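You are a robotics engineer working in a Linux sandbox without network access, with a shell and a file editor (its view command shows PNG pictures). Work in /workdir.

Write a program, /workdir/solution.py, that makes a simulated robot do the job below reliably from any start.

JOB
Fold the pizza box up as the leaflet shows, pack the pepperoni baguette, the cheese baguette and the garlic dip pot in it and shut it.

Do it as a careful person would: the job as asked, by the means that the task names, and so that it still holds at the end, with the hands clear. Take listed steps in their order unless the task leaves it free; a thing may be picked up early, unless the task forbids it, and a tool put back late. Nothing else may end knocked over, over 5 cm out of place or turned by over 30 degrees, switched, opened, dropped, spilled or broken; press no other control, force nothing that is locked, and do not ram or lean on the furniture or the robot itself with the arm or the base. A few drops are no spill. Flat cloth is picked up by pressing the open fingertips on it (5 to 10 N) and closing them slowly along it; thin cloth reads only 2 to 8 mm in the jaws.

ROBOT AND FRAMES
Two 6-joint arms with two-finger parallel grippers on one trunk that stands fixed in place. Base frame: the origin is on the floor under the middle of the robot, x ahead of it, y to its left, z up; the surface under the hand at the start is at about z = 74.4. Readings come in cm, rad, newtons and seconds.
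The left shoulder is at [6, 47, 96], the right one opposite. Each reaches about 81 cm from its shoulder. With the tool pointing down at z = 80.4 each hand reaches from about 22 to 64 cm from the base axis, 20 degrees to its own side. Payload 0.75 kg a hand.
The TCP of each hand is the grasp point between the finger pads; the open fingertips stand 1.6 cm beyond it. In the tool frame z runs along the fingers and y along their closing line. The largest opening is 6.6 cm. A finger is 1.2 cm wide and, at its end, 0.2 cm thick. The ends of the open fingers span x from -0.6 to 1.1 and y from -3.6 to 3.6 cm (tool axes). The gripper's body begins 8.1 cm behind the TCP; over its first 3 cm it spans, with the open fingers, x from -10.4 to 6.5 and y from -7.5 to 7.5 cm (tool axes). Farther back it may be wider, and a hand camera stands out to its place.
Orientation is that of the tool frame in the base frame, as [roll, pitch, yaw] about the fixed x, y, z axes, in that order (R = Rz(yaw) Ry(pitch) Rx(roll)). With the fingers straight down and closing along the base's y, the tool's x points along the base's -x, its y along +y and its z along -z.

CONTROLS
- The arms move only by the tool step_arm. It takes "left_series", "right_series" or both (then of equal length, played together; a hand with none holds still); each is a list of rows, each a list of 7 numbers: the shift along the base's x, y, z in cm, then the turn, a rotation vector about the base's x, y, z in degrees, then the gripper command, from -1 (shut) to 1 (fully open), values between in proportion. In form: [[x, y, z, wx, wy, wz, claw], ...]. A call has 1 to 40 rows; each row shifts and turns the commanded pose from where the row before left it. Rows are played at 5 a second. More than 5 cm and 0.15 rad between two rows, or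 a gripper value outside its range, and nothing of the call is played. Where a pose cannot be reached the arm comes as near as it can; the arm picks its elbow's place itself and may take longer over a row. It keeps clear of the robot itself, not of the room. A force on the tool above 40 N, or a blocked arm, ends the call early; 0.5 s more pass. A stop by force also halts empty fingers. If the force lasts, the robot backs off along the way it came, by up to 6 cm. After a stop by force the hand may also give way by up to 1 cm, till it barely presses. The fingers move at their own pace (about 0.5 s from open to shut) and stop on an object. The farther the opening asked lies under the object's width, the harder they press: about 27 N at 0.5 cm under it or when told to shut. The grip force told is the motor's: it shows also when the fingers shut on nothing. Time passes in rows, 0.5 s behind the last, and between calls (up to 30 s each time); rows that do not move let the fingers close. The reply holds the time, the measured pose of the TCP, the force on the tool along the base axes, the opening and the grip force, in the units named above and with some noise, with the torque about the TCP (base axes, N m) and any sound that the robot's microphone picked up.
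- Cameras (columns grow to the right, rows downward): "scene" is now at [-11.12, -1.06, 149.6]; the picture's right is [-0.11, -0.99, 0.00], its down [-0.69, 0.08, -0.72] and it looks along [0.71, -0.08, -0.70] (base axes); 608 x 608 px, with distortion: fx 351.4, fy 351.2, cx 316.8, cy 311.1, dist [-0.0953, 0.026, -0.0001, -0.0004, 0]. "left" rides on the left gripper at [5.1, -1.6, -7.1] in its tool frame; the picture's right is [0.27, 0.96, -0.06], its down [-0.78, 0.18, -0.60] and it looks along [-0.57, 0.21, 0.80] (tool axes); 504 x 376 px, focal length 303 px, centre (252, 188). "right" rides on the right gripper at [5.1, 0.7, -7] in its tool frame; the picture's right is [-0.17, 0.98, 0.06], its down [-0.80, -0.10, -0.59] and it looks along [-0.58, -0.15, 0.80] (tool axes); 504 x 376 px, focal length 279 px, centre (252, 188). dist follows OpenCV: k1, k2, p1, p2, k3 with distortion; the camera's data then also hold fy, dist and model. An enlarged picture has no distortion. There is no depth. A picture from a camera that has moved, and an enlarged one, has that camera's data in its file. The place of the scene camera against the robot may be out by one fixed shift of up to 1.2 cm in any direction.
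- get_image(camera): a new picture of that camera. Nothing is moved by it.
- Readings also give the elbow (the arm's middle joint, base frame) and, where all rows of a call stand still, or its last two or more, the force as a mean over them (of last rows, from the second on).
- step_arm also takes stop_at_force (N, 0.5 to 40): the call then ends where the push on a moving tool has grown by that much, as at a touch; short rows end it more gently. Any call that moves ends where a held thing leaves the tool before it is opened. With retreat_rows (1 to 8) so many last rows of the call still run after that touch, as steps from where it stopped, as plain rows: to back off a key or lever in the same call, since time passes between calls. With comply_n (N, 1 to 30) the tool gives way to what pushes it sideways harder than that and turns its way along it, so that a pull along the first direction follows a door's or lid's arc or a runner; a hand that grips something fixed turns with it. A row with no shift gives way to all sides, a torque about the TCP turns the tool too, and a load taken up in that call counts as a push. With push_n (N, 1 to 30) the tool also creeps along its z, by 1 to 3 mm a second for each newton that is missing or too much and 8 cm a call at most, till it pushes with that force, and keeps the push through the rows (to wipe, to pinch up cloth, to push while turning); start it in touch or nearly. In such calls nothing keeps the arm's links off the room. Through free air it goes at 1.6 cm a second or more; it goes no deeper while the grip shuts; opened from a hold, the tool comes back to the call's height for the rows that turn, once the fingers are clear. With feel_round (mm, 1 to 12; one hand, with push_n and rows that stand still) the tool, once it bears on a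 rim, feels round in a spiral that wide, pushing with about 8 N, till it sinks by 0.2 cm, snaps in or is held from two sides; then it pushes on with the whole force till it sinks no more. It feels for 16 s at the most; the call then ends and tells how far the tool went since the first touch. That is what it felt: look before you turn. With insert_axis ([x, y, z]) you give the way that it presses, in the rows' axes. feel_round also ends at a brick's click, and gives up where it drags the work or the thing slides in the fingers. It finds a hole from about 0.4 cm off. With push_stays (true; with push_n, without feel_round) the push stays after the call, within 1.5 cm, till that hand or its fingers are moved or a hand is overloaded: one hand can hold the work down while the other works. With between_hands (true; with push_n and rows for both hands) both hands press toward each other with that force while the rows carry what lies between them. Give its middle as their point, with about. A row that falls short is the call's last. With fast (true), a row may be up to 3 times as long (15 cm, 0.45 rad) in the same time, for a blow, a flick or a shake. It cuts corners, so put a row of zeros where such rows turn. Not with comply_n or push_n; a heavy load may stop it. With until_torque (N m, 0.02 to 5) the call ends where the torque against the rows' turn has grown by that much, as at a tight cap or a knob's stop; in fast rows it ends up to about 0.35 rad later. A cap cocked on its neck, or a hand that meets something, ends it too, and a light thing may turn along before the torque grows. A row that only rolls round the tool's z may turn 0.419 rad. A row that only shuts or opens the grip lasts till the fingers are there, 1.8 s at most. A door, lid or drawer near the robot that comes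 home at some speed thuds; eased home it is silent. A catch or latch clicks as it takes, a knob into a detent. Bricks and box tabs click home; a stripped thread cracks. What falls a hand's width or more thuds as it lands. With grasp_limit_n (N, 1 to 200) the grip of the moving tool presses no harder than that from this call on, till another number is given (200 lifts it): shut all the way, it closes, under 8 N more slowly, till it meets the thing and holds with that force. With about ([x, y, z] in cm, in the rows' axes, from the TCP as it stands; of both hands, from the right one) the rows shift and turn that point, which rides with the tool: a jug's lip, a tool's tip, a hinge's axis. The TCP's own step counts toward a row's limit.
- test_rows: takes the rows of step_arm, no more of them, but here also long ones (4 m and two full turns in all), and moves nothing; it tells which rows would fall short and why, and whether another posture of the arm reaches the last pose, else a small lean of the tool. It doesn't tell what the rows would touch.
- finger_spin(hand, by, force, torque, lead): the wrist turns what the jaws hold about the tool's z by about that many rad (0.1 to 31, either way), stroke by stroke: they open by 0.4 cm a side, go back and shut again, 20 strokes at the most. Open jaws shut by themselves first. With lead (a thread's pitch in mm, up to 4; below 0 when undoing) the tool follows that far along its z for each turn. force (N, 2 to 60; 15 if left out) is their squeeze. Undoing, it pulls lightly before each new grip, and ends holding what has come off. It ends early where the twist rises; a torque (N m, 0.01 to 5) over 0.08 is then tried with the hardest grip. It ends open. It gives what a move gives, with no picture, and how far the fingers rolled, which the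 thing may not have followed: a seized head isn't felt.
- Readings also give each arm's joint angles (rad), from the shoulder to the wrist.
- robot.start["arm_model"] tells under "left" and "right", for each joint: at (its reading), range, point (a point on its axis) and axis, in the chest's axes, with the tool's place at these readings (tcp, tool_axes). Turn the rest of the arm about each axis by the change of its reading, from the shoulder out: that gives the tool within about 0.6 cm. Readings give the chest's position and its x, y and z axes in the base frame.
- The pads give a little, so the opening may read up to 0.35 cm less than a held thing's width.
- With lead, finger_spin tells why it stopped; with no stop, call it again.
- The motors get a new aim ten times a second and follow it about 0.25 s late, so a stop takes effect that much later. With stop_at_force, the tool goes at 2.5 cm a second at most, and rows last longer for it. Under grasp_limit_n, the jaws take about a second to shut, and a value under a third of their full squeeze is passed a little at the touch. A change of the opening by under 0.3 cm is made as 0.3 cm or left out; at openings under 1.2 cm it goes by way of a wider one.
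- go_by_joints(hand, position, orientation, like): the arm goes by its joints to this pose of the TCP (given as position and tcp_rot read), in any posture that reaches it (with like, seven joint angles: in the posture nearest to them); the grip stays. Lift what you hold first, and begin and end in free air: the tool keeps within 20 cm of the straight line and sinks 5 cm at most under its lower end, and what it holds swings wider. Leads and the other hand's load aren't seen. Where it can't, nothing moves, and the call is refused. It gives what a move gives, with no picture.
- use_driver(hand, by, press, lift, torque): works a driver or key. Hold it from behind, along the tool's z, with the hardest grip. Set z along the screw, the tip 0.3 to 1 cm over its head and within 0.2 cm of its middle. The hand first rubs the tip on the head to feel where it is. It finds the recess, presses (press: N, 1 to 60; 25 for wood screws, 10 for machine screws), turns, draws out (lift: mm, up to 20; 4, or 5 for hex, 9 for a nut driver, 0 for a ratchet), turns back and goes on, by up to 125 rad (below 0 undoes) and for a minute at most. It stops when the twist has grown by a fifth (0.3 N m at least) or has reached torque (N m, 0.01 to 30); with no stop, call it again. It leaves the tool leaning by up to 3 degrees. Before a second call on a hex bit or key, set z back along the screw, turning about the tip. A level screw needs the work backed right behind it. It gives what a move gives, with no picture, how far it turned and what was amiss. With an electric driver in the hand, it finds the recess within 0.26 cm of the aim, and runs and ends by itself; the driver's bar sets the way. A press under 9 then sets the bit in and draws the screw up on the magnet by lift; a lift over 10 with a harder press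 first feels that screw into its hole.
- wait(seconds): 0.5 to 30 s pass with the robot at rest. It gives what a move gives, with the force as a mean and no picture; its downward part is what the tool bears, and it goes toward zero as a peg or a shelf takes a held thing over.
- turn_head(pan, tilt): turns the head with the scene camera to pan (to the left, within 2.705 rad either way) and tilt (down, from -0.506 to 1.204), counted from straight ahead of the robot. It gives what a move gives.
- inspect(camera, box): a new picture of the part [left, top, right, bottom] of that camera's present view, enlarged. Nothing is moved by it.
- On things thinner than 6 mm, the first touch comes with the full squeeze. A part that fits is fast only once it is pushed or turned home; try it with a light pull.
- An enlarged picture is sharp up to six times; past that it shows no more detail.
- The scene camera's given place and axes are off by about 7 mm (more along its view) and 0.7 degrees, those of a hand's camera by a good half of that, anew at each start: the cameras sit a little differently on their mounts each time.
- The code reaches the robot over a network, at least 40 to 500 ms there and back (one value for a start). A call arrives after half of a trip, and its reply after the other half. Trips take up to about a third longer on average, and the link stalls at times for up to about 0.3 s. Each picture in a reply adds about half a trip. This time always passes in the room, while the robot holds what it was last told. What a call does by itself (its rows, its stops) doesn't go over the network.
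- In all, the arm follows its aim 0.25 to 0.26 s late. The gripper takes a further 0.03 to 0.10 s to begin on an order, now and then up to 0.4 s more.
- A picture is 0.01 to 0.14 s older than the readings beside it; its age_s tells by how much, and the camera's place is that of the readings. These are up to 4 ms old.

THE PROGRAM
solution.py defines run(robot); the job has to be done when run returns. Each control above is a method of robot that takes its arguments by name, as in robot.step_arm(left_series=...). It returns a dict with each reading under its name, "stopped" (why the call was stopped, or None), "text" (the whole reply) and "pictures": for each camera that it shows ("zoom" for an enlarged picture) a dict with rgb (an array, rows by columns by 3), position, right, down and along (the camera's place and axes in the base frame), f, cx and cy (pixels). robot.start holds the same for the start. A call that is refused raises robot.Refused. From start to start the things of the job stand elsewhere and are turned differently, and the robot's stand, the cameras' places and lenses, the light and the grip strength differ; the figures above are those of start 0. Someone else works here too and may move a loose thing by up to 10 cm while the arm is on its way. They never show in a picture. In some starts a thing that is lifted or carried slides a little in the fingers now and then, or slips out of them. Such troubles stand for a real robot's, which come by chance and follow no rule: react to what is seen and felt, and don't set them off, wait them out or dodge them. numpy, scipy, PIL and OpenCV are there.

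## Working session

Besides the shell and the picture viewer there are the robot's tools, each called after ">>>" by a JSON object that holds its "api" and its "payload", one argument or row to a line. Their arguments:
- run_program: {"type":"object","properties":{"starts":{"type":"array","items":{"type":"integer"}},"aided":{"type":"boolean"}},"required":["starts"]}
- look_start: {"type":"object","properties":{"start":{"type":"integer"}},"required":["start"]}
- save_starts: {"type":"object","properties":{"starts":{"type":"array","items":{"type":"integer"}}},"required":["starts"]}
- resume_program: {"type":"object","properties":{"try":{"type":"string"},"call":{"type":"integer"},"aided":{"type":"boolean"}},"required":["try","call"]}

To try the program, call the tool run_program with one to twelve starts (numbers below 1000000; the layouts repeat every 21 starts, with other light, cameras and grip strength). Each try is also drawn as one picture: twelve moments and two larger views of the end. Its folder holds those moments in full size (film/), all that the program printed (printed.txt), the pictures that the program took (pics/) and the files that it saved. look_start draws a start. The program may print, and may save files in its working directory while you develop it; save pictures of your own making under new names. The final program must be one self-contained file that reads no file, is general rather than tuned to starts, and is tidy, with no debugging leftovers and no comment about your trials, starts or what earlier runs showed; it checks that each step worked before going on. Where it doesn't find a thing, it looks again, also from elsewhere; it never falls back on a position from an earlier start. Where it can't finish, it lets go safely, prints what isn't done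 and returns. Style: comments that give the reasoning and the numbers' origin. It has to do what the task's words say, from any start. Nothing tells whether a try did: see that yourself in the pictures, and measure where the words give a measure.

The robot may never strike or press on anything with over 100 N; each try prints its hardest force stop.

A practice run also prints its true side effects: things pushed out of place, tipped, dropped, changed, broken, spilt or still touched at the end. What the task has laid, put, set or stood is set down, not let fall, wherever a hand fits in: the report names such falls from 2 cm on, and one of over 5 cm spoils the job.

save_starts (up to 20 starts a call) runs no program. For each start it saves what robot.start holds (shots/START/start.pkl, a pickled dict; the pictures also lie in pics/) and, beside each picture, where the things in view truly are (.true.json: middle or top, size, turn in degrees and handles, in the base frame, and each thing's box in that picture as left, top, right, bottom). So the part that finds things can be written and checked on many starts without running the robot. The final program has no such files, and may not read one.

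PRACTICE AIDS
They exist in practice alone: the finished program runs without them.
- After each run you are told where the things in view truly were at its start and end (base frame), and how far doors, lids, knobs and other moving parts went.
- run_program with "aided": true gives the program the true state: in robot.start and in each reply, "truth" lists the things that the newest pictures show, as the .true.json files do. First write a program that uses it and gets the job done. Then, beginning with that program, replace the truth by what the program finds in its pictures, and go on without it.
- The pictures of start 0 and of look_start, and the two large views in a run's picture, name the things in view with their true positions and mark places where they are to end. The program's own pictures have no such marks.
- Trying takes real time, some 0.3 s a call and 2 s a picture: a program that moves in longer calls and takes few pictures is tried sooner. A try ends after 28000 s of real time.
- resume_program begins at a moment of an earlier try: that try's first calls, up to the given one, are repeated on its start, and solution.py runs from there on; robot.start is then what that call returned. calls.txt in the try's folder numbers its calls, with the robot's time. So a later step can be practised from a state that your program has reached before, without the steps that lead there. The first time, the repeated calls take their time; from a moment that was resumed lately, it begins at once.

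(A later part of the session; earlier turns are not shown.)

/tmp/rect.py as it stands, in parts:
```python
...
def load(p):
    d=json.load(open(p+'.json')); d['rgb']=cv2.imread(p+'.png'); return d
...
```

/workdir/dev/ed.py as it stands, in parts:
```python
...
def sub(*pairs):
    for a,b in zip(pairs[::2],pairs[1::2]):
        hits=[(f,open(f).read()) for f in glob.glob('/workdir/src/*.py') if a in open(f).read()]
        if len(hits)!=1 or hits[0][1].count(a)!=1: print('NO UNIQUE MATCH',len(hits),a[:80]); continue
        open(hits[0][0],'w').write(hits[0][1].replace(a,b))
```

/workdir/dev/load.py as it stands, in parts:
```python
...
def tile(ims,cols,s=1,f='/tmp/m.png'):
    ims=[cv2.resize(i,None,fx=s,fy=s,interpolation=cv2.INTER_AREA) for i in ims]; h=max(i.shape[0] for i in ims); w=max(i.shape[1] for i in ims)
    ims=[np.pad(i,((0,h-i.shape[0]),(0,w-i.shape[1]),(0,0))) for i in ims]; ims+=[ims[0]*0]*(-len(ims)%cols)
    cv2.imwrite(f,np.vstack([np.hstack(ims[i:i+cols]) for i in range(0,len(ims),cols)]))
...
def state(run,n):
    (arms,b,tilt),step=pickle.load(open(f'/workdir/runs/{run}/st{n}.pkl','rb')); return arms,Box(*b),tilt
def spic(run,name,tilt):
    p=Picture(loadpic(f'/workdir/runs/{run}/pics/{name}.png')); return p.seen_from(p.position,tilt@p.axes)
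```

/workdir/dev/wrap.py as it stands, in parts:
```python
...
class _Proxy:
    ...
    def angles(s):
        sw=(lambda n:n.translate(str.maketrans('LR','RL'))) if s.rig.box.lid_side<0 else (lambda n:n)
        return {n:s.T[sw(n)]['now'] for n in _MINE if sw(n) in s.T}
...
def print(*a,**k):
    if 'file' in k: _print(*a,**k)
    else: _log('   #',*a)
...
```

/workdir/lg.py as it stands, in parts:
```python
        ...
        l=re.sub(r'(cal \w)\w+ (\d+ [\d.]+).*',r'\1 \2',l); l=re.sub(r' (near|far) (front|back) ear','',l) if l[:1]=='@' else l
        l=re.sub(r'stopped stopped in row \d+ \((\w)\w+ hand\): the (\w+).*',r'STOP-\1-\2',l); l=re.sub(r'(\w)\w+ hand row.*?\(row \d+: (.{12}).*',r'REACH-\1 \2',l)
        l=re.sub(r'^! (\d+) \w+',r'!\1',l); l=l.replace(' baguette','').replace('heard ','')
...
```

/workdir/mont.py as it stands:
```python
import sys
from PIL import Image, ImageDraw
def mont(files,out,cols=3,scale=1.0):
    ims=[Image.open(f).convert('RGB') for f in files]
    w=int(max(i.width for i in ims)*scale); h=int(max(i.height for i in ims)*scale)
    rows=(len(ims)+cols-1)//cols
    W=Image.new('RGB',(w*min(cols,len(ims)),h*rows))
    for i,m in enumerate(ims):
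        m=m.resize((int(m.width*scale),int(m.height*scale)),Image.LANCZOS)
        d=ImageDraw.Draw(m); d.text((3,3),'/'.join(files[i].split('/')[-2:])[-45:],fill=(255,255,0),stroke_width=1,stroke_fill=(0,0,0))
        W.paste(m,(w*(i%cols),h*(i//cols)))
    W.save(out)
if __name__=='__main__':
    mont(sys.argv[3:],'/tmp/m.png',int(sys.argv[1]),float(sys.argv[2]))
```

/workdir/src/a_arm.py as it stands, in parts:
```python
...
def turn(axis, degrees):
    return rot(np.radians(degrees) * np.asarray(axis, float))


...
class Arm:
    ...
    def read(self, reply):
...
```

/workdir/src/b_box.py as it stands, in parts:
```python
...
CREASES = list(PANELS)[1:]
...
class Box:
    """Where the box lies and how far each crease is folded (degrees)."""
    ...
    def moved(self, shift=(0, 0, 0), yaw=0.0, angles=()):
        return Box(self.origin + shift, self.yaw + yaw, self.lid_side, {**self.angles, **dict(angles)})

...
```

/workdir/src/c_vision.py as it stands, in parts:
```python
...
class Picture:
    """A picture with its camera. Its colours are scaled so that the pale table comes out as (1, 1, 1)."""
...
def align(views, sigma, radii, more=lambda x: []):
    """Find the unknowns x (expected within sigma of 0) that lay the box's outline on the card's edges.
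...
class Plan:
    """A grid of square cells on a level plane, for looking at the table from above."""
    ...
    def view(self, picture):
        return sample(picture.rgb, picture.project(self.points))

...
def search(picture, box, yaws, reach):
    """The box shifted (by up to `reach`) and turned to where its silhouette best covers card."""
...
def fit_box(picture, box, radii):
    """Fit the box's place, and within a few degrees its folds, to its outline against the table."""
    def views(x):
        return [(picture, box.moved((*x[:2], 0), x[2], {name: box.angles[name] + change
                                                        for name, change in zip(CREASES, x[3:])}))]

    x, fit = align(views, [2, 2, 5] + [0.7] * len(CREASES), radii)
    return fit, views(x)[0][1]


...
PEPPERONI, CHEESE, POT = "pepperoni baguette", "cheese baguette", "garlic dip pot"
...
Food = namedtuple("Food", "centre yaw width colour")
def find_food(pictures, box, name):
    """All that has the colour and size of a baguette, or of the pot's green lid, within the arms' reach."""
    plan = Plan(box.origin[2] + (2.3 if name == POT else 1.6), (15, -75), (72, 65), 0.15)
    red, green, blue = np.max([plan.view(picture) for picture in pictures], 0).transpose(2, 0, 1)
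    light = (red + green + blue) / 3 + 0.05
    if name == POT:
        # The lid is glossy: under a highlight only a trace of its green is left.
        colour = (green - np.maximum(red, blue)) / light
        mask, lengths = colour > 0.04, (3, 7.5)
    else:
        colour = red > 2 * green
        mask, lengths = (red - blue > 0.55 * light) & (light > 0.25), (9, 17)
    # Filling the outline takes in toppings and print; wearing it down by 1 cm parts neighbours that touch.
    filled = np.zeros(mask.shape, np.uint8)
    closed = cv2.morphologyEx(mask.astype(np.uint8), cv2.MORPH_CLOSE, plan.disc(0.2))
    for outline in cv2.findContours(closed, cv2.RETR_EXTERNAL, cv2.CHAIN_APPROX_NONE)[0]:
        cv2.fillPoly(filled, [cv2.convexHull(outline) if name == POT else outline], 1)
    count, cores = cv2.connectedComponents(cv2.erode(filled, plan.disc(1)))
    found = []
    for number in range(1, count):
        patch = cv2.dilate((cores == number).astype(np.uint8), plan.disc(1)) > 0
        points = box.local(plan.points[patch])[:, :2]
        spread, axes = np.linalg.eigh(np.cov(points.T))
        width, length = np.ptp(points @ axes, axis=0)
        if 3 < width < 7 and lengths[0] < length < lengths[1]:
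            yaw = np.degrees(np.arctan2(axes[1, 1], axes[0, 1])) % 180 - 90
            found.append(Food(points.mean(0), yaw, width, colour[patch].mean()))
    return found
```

```bash
cd /workdir && for r in 055_start1 055_start9 055_start14; do echo $r; grep "roll_front" runs/$r/v.txt | tail -n +9 | sed 's/  */ /g; s/\[ /[/g; s/ \]/]/g; s/\. / /g; s/\.\]/]/g; s/\b0\././g; s/roll_front_o[a-z]*//; s/stopped stopped in//; s/the force on the tool passed its limit//' | cut -c1-100; done
```

```text
055_start1
 396  r [0 -11.5 4] e [.1 .5 .2] F [10 -2 -10] w6.6 fw=84
 397  r [0 -10.9 4.1] e [.2 -1.5 .2] F [-8 -5 13] w4.8 fw=67
 398  r [0 -10.9 4.1] e [.2 .2 .6] F [-9 -4 21] w4.7 feL=96 feR=96 fw=89 top=57
 399  r [0 -10.9 4.1] e [.2 .4 .6] F [-6 -5 29] w4.6 feL=102 feR=102 fw=92 top=55
 400  r [0 -11 4.1] e [-.3 .1 -1.2] F [0 0 -2] w5.0 sL=85 sR=85 fw=88 top=74 in=9
 401  r [0 -11 4.1] e [-.4 .1 -.3] F [-2 -1 -4] w4.7 sL=86 sR=86 feL=106 feR=106 fw=91 top=76
 402  r [0 -11 4.1] e [-.1 .3 .2] F [-13 -8 10] w4.6 sL=90 sR=90 top=81 in=15
 403  r [0 -11 3.2] e [-.1 .4 .5] F [-11 -5 23] w4.4 sL=92 sR=92 top=83 in=24
 404  r [0 -11 2.4] e [-.1 -.4 -1] F [-3 1 6] w3.7 sL=90 sR=90 feL=91 feR=91 top=98 in=48
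 405  r [0 -11 1.8] e [-.2 .2 -.2] F [11 6 -3] w3.0 fw=90
 ! 406   row 3 (right hand): the held thing left the tool; the commanded pose is no
 407  r [0 -11 1.5] e [-.1 .1 0] F [1 0 1] w2.3 in=59
 408  r [0 -11 1.5] e [-.1 .2 0] F [-12 -4 7] w2.3
 409  r [0 -10.4 1.3] e [-.1 .6 .3] F [9 6 -3] w1.9 feR=90 top=95 in=64
 410  r [0 -10.4 1.2] e [-.1 .6 .4] F [-1 4 18] w1.9 top=93 in=67
 411  r [0 -10.4 1] e [-0 .6 .4] F [-19 -1 31] w2.0
 ! 412   row 3 (right hand):  at 40 N (the re
 413  r [0 -10.4 .9] e [.1 .5 .5] F [7 3 3] w1.8 sR=89 top=85 in=80
 414  r [0 -10.4 1.3] e [0 .3 .2] F [5 3 -13] w1.1 sL=88 top=70 in=104
 415  r [0 -10.4 1.2] e [0 .3 .3] F [1 2 3] w1.1 in=109
 416  r [0 -10.4 1] e [.1 .2 .4] F [-14 -5 21] w0.9
 417  r [0 -10.4 .9] e [.2 .1 .3] F [-15 -11 23] w1.0 top=69
 ! 418  heard click, click
 418  r [0 -10.4 1.3] e [.2 .2 -.4] F [13 8 -2] w0.9 top=80 in=100
055_start9
 452  r [0 -11.5 4] e [.2 .4 .1] F [2 -3 -9] w6.6 feL=94 feR=94 fw=88 top=59
 453  r [0 -10.9 4.1] e [.1 -.6 -.2] F [2 0 5] w4.9 feL=91 feR=92 fw=82
 454  r [0 -10.9 4.1] e [.1 -.3 -.1] F [-8 -6 4] w4.9 fw=86
 455  r [0 -10.9 4.1] e [.1 -.1 -.1] F [-2 -6 -5] w5.0 feL=96 feR=96 fw=90
 456  r [0 -11 4.1] e [.1 0 -.1] F [1 -2 -7] w4.9 feL=99 feR=99 top=66
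 457  r [0 -11 4.1] e [-0 .1 .1] F [-7 -7 4] w4.9 sL=87 sR=87 top=78 in=8
 458  r [0 -11 4.1] e [-0 .2 .3] F [-8 -14 7] w4.6 sL=90 sR=90 top=85 in=17
 459  r [0 -11 3.2] e [-0 .2 .5] F [1 -1 14] w4.3 sL=92 sR=92 feL=98 top=93 in=19
 460  r [0 -11 2.4] e [-.1 -0 -.5] F [3 2 8] w3.5 feL=93 feR=93 top=99 in=42
 ! 461   row 3 (right hand): the held thing left the tool; the commanded pose is no
 462  r [0 -11 1.8] e [-.1 .1 -.1] F [6 5 1] w2.9 feL=91 feR=92 in=51
 463  r [0 -11 1.8] e [-.1 .1 .1] F [-10 -8 3] w2.9 top=97
 ! 464   row 3 (right hand): the held thing left the tool; the commanded pose is no
 465  r [0 -11 1.5] e [-.1 -0 .2] F [-1 -1 0] w2.2 feL=90 feR=90 in=62
 466  r [0 -11 1.5] e [-.1 -.1 .2] F [-5 -5 13] w2.1 top=95 in=65
 467  r [0 -10.4 1.3] e [-0 .2 .5] F [5 5 5] w1.5 sL=89 sR=89 top=77 in=92
 468  r [0 -10.4 1.2] e [-0 .1 .6] F [0 0 14] w1.3 top=72 in=101
 ! 469   row 3 (right hand):  at 40 N (the re
 470  r [0 -10.4 1] e [-0 -0 .6] F [2 1 4] w1.0 top=70 in=108
 471  r [0 -10.4 .9] e [0 -.1 .6] F [-15 -16 28] w0.9 top=79 in=102
 472  r [0 -10.4 1.3] e [0 -0 .2] F [1 0 6] w0.9
 473  r [0 -10.4 1.2] e [.1 0 .3] F [0 0 9] w1.1
 ! 474   row 3 (right hand):  at 40 N (the re
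 ! 474  heard click, click
 475  r [0 -10.4 1] e [.1 0 .3] F [7 5 3] w0.9 top=81 in=100
055_start14
 376  l [0 -11.5 4] e [.1 .2 .2] F [0 -5 -9] w6.6 fw=81
 377  l [0 -10.9 4.1] e [.1 .1 .1] F [0 -1 4] w4.9 feL=96 feR=92 fw=88 top=56
 378  l [0 -11 4.1] e [-0 -.3 -.2] F [0 -1 -4] w4.9 fw=82 top=74 in=4
 379  l [0 -11 4.1] e [0 -0 -.2] F [-3 -7 4] w4.9 sL=88 sR=88 feL=107 feR=99 fw=88 top=83 in=7
 380  l [0 -11 4.1] e [.1 .3 .4] F [-2 -9 8] w4.6 sL=92 sR=90 feL=111 feR=102 fw=91 top=87 in=11
 381  l [0 -11 3.2] e [.1 .5 1.1] F [0 -1 29] w4.5 in=14
 ! 382   row 4 (left hand):  at 47 N (the rea
 383  l [0 -11 2.4] e [.2 .7 1.9] F [-3 -8 0] w4.6 feL=108 feR=100 fw=90 y=83
 384  l [0 -11 2.4] e [.2 .6 1.9] F [-5 -10 34] w4.1 top=84 in=19
 ! 385   row 2 (left hand):  at 48 N (the rea
 386  l [0 -11 1.8] e [.3 .9 2.4] F [-1 -4 0] w4.4 feL=106 feR=94 in=20
 ! 387   row 6 (left hand):  at 52 N (the rea
 388  l [0 -11 1.8] e [.4 .6 2.2] F [-2 -5 -1] w3.7 sR=88 feL=102 feR=92 top=80 in=32
 389  l [0 -11 1.5] e [.1 .2 .3] F [3 5 12] w2.3 sR=90 feL=91 top=98 in=58
 390  l [0 -10.4 1.3] e [.1 .6 .6] F [8 16 -1] w1.9 sL=90 feL=90 feR=90 top=95 in=65
 391  l [0 -10.4 1.2] e [.1 .4 .7] F [6 12 10] w1.6 top=82 in=84
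 ! 392   row 3 (left hand):  at 40 N (the rea
 393  l [0 -10.4 1] e [.1 .3 .8] F [2 4 4] w1.4 top=76 in=93
 394  l [0 -10.4 .9] e [.1 .4 .8] F [-9 -16 31] w1.5 sL=88 sR=88 feL=92 feR=92 top=72 in=97
 395  l [0 -10.4 1.3] e [.2 .1 .3] F [0 1 7] w0.9 feL=90 feR=90 top=71 in=109
 396  l [0 -10.4 1.2] e [.2 .2 .4] F [1 2 12] w1.1
 ! 397   row 3 (left hand):  at 40 N (the rea
 ! 397  heard click, click
 398  l [0 -10.4 1] e [.2 .1 .4] F [0 2 0] w0.8 top=81 in=100
```

```bash
cd /workdir
cat > /tmp/tab2.py <<'E'
exec(open('/workdir/dev/load.py').read())
ims=[]
for n in [2,23,15,36,12,20]:
    s=pickle.load(open(f'shots/{n}/start.pkl','rb')); p=Picture(s['pictures']['scene']); rgb=Plan(74.4).view(p); l=rgb.mean(2)+.01
    g=(rgb[...,1]-(rgb[...,0]+rgb[...,2])/2)/l; gr=cv2.morphologyEx(l,cv2.MORPH_GRADIENT,np.ones((3,3)))/l
    for im in (rgb[...,::-1]*200,np.dstack([128+g*1500]*3),np.dstack([gr*1500]*3)):
        ims.append(np.ascontiguousarray(np.clip(im,0,255).astype('u1').transpose(1,0,2)[::-1,::-1])[70:150])
tile(ims,3,1.5)
E
python3 /tmp/tab2.py
```

```text
(no output)
```

View /tmp/m.png

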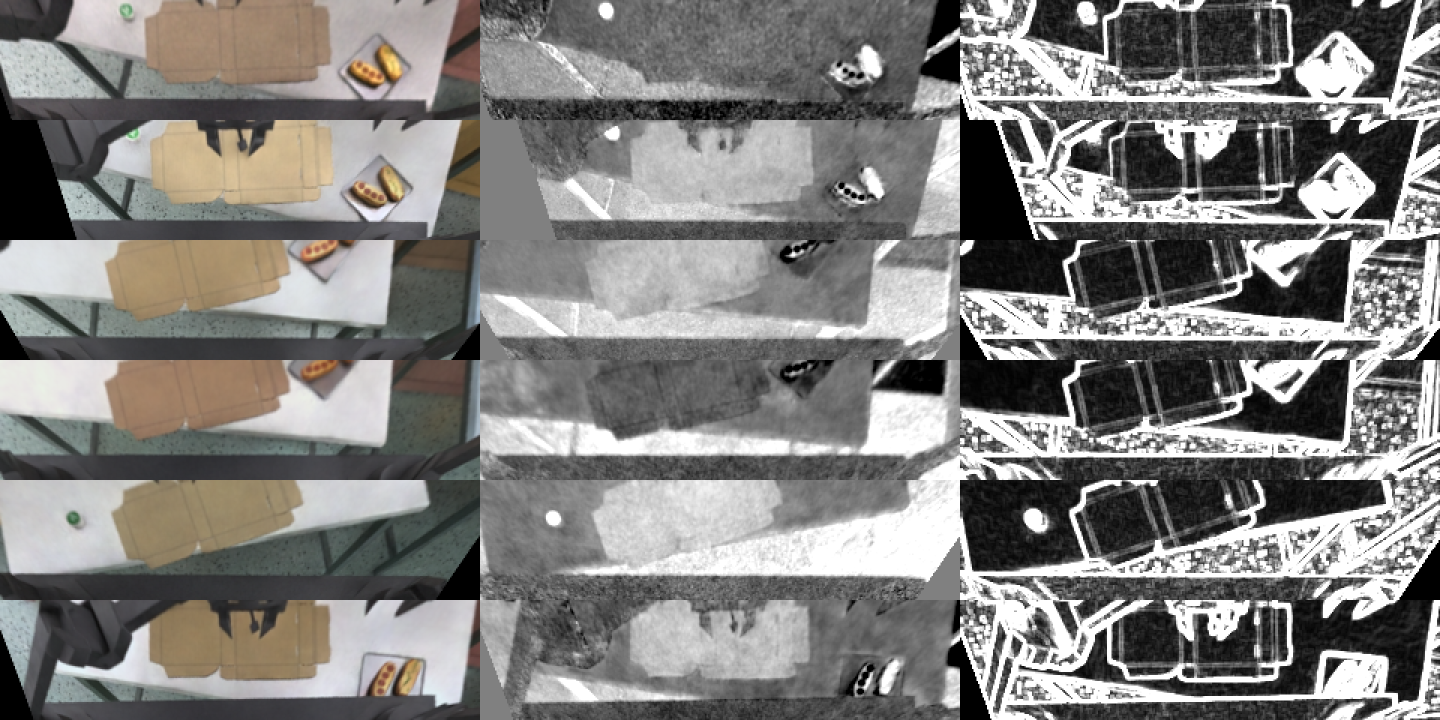

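```bash
cd /workdir && cat dev/ed.py && python3 - <<'E'
exec(open('dev/ed.py').read())
sub('''    x, fit = align(views, [2, 2, 5] + [0.7] * len(CREASES), radii)
''','''    # Only the lid is long enough for its outline to tell its fold; held fixed, it would falsify the box's turn.
    x, fit = align(views, [2, 2, 5] + [6 if name == "lid" else 0.7 for name in CREASES], radii)
''')
E
cat > /tmp/lid.py <<'E'
exec(open('/workdir/dev/load.py').read())
import re
for run in ('055_start1','055_start9','055_start14'):
    o=[]
    for l in open(f'runs/{run}/log.txt'):
        if l[0]=='@': n=int(l[1:].split()[0])
        m=re.search(r' lid=(\S+)\((\S+)\).* p(\d+)',l)
        if m:
            _,b,tilt=state(run,n); p=spic(run,'%03d_zoom'%int(m[3]),tilt); b=b.moved(angles={'back wall':0})
            b=fit_box(p,b,(14,7,4))[1]; f,b=fit_box(p,b,(6,3,3)); o.append('%s(%s)->%.1f,%.1f f%.2f'%(m[1],m[2],b.angles['lid'],b.angles['back wall'],f))
    print(run,*o,sep=' | ')
E
python3 /tmp/lid.py; python3 mont.py 4 0.62 runs/055_start{1,2,9,14}/pics/006_zoom.png
```

```text
import glob
def sub(*pairs):
    for a,b in zip(pairs[::2],pairs[1::2]):
        hits=[(f,open(f).read()) for f in glob.glob('/workdir/src/*.py') if a in open(f).read()]
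        if len(hits)!=1 or hits[0][1].count(a)!=1: print('NO UNIQUE MATCH',len(hits),a[:80]); continue
        open(hits[0][0],'w').write(hits[0][1].replace(a,b))
055_start1 | 6(10)->10.2,-0.6 f0.99 | 1(5)->2.7,0.0 f0.87 | 5(12)->11.3,0.2 f1.00 | 2(7)->4.9,0.2 f0.97 | 5(12)->11.3,0.2 f1.00 | 3(7)->5.1,0.1 f0.99 | 2(5)->2.2,0.3 f1.00
055_start9 | 4(8)->9.4,-0.2 f1.00 | 3(6)->6.9,-0.3 f1.00 | 3(13)->6.2,-0.2 f1.00 | 4(12)->6.3,-0.2 f1.00 | 4(12)->6.0,-0.2 f1.00
055_start14 | 3(9)->9.2,-0.3 f0.96 | 2(14)->5.5,-0.4 f0.95 | 5(11)->11.3,-0.3 f0.97 | 0(6)->6.7,-0.2 f0.95 | 3(12)->12.5,0.3 f0.84 | 3(12)->12.3,0.4 f0.93 | 3(11)->10.5,0.7 f0.95 | 3(11)->10.7,0.8 f0.96
```

View /tmp/m.png

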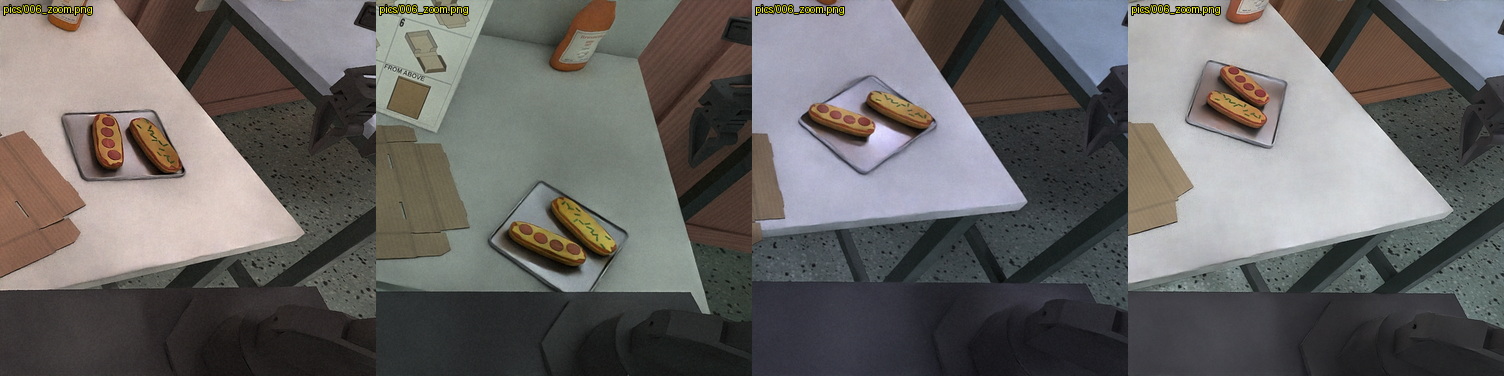

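```bash
cd /workdir && python3 - <<'E'
exec(open('dev/ed.py').read())
sub('''(15, -75), (72, 65), 0.15)''','''(15, -75), (85, 65), 0.15)''',
'''        colour = red > 2 * green
''','''        # This is 0.3 for cheese and 0.8 for pepperoni.
        colour = np.clip((red - green) / np.maximum(red - blue, 0.1), 0, 1)
''',
'''            found.append(Food(points.mean(0), yaw, width, colour[patch].mean()))
''','''            found.append(Food(points.mean(0), yaw, width, np.percentile(colour[cores == number], (15, 80))))
''')
E
cat > /tmp/food.py <<'E'
exec(open('/workdir/dev/load.py').read())
import os
def show(tag,ps,z):
    b=Box((0,0,z),0,1)
    print(tag,*['%s(%d,%d)%.1f:%.2f/%.2f'%(w[0],*f.centre,f.width,*f.colour) for w in (POT,CHEESE) for f in find_food(ps,b,w)])
for n in (1,2,9,14):
    run=f'055_start{n}'; _,b,tilt=state(run,4); show(run,[spic(run,k,tilt) for k in ('006_zoom','007_zoom')],b.origin[2])
for n in sorted(map(int,os.listdir('shots')))[::2]:
    show(n,[Picture(pickle.load(open(f'shots/{n}/start.pkl','rb'))['pictures']['scene'])],74.4)
E
python3 /tmp/food.py
```

```text
055_start1 g(33,42)4.7:0.26/0.57 c(50,-50)5.5:0.24/0.44 c(51,-41)5.3:0.41/0.90
055_start2 g(48,30)4.6:0.20/0.42 c(33,-53)5.4:0.16/0.35 c(29,-46)5.1:0.33/0.75
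055_start9 g(60,40)4.8:0.18/0.33 c(58,-50)6.0:0.28/0.54 c(55,-38)5.7:0.38/0.80
055_start14 g(57,-73)3.2:0.04/0.04 g(34,35)4.6:0.30/0.58 c(65,-47)5.6:0.53/0.93 c(58,-43)6.0:0.30/0.57
0 g(40,39)4.6:0.20/0.30 c(45,-56)5.4:0.42/0.70
2 g(20,-73)4.7:0.03/0.05 g(49,31)4.6:0.18/0.25 c(32,-53)5.5:0.29/0.41 c(29,-46)5.3:0.44/0.56
4 g(34,45)4.9:0.22/0.35 c(49,-44)4.8:0.64/0.78
6 g(53,36)4.9:0.25/0.35 c(51,-51)5.8:0.38/0.50
8 g(23,38)4.7:0.30/0.48 c(64,-44)6.3:0.35/0.50
10 g(58,34)5.1:0.18/0.31 c(45,-43)4.4:0.54/0.77
12 g(40,48)4.6:0.22/0.35 c(69,-46)4.6:0.53/0.66 c(73,-35)4.5:0.37/0.45
14 g(35,35)4.6:0.20/0.28
16 g(60,28)4.4:0.17/0.25 c(43,-46)5.8:0.32/0.48 c(35,-42)5.2:0.42/0.61
18 g(54,23)4.5:0.14/0.21 c(43,-45)4.2:0.54/0.66
20
22 g(35,41)5.3:0.30/0.43
30 g(57,42)5.0:0.19/0.24
33 g(39,49)4.9:0.22/0.32 c(68,-46)4.8:0.46/0.55 c(71,-34)4.3:0.29/0.36
36 g(63,43)4.4:0.23/0.30 c(57,-38)6.5:0.39/0.54 c(50,-31)5.0:0.49/0.66
44 g(47,29)4.9:0.26/0.34 c(32,-54)5.6:0.36/0.56 c(28,-47)4.8:0.51/0.66
```

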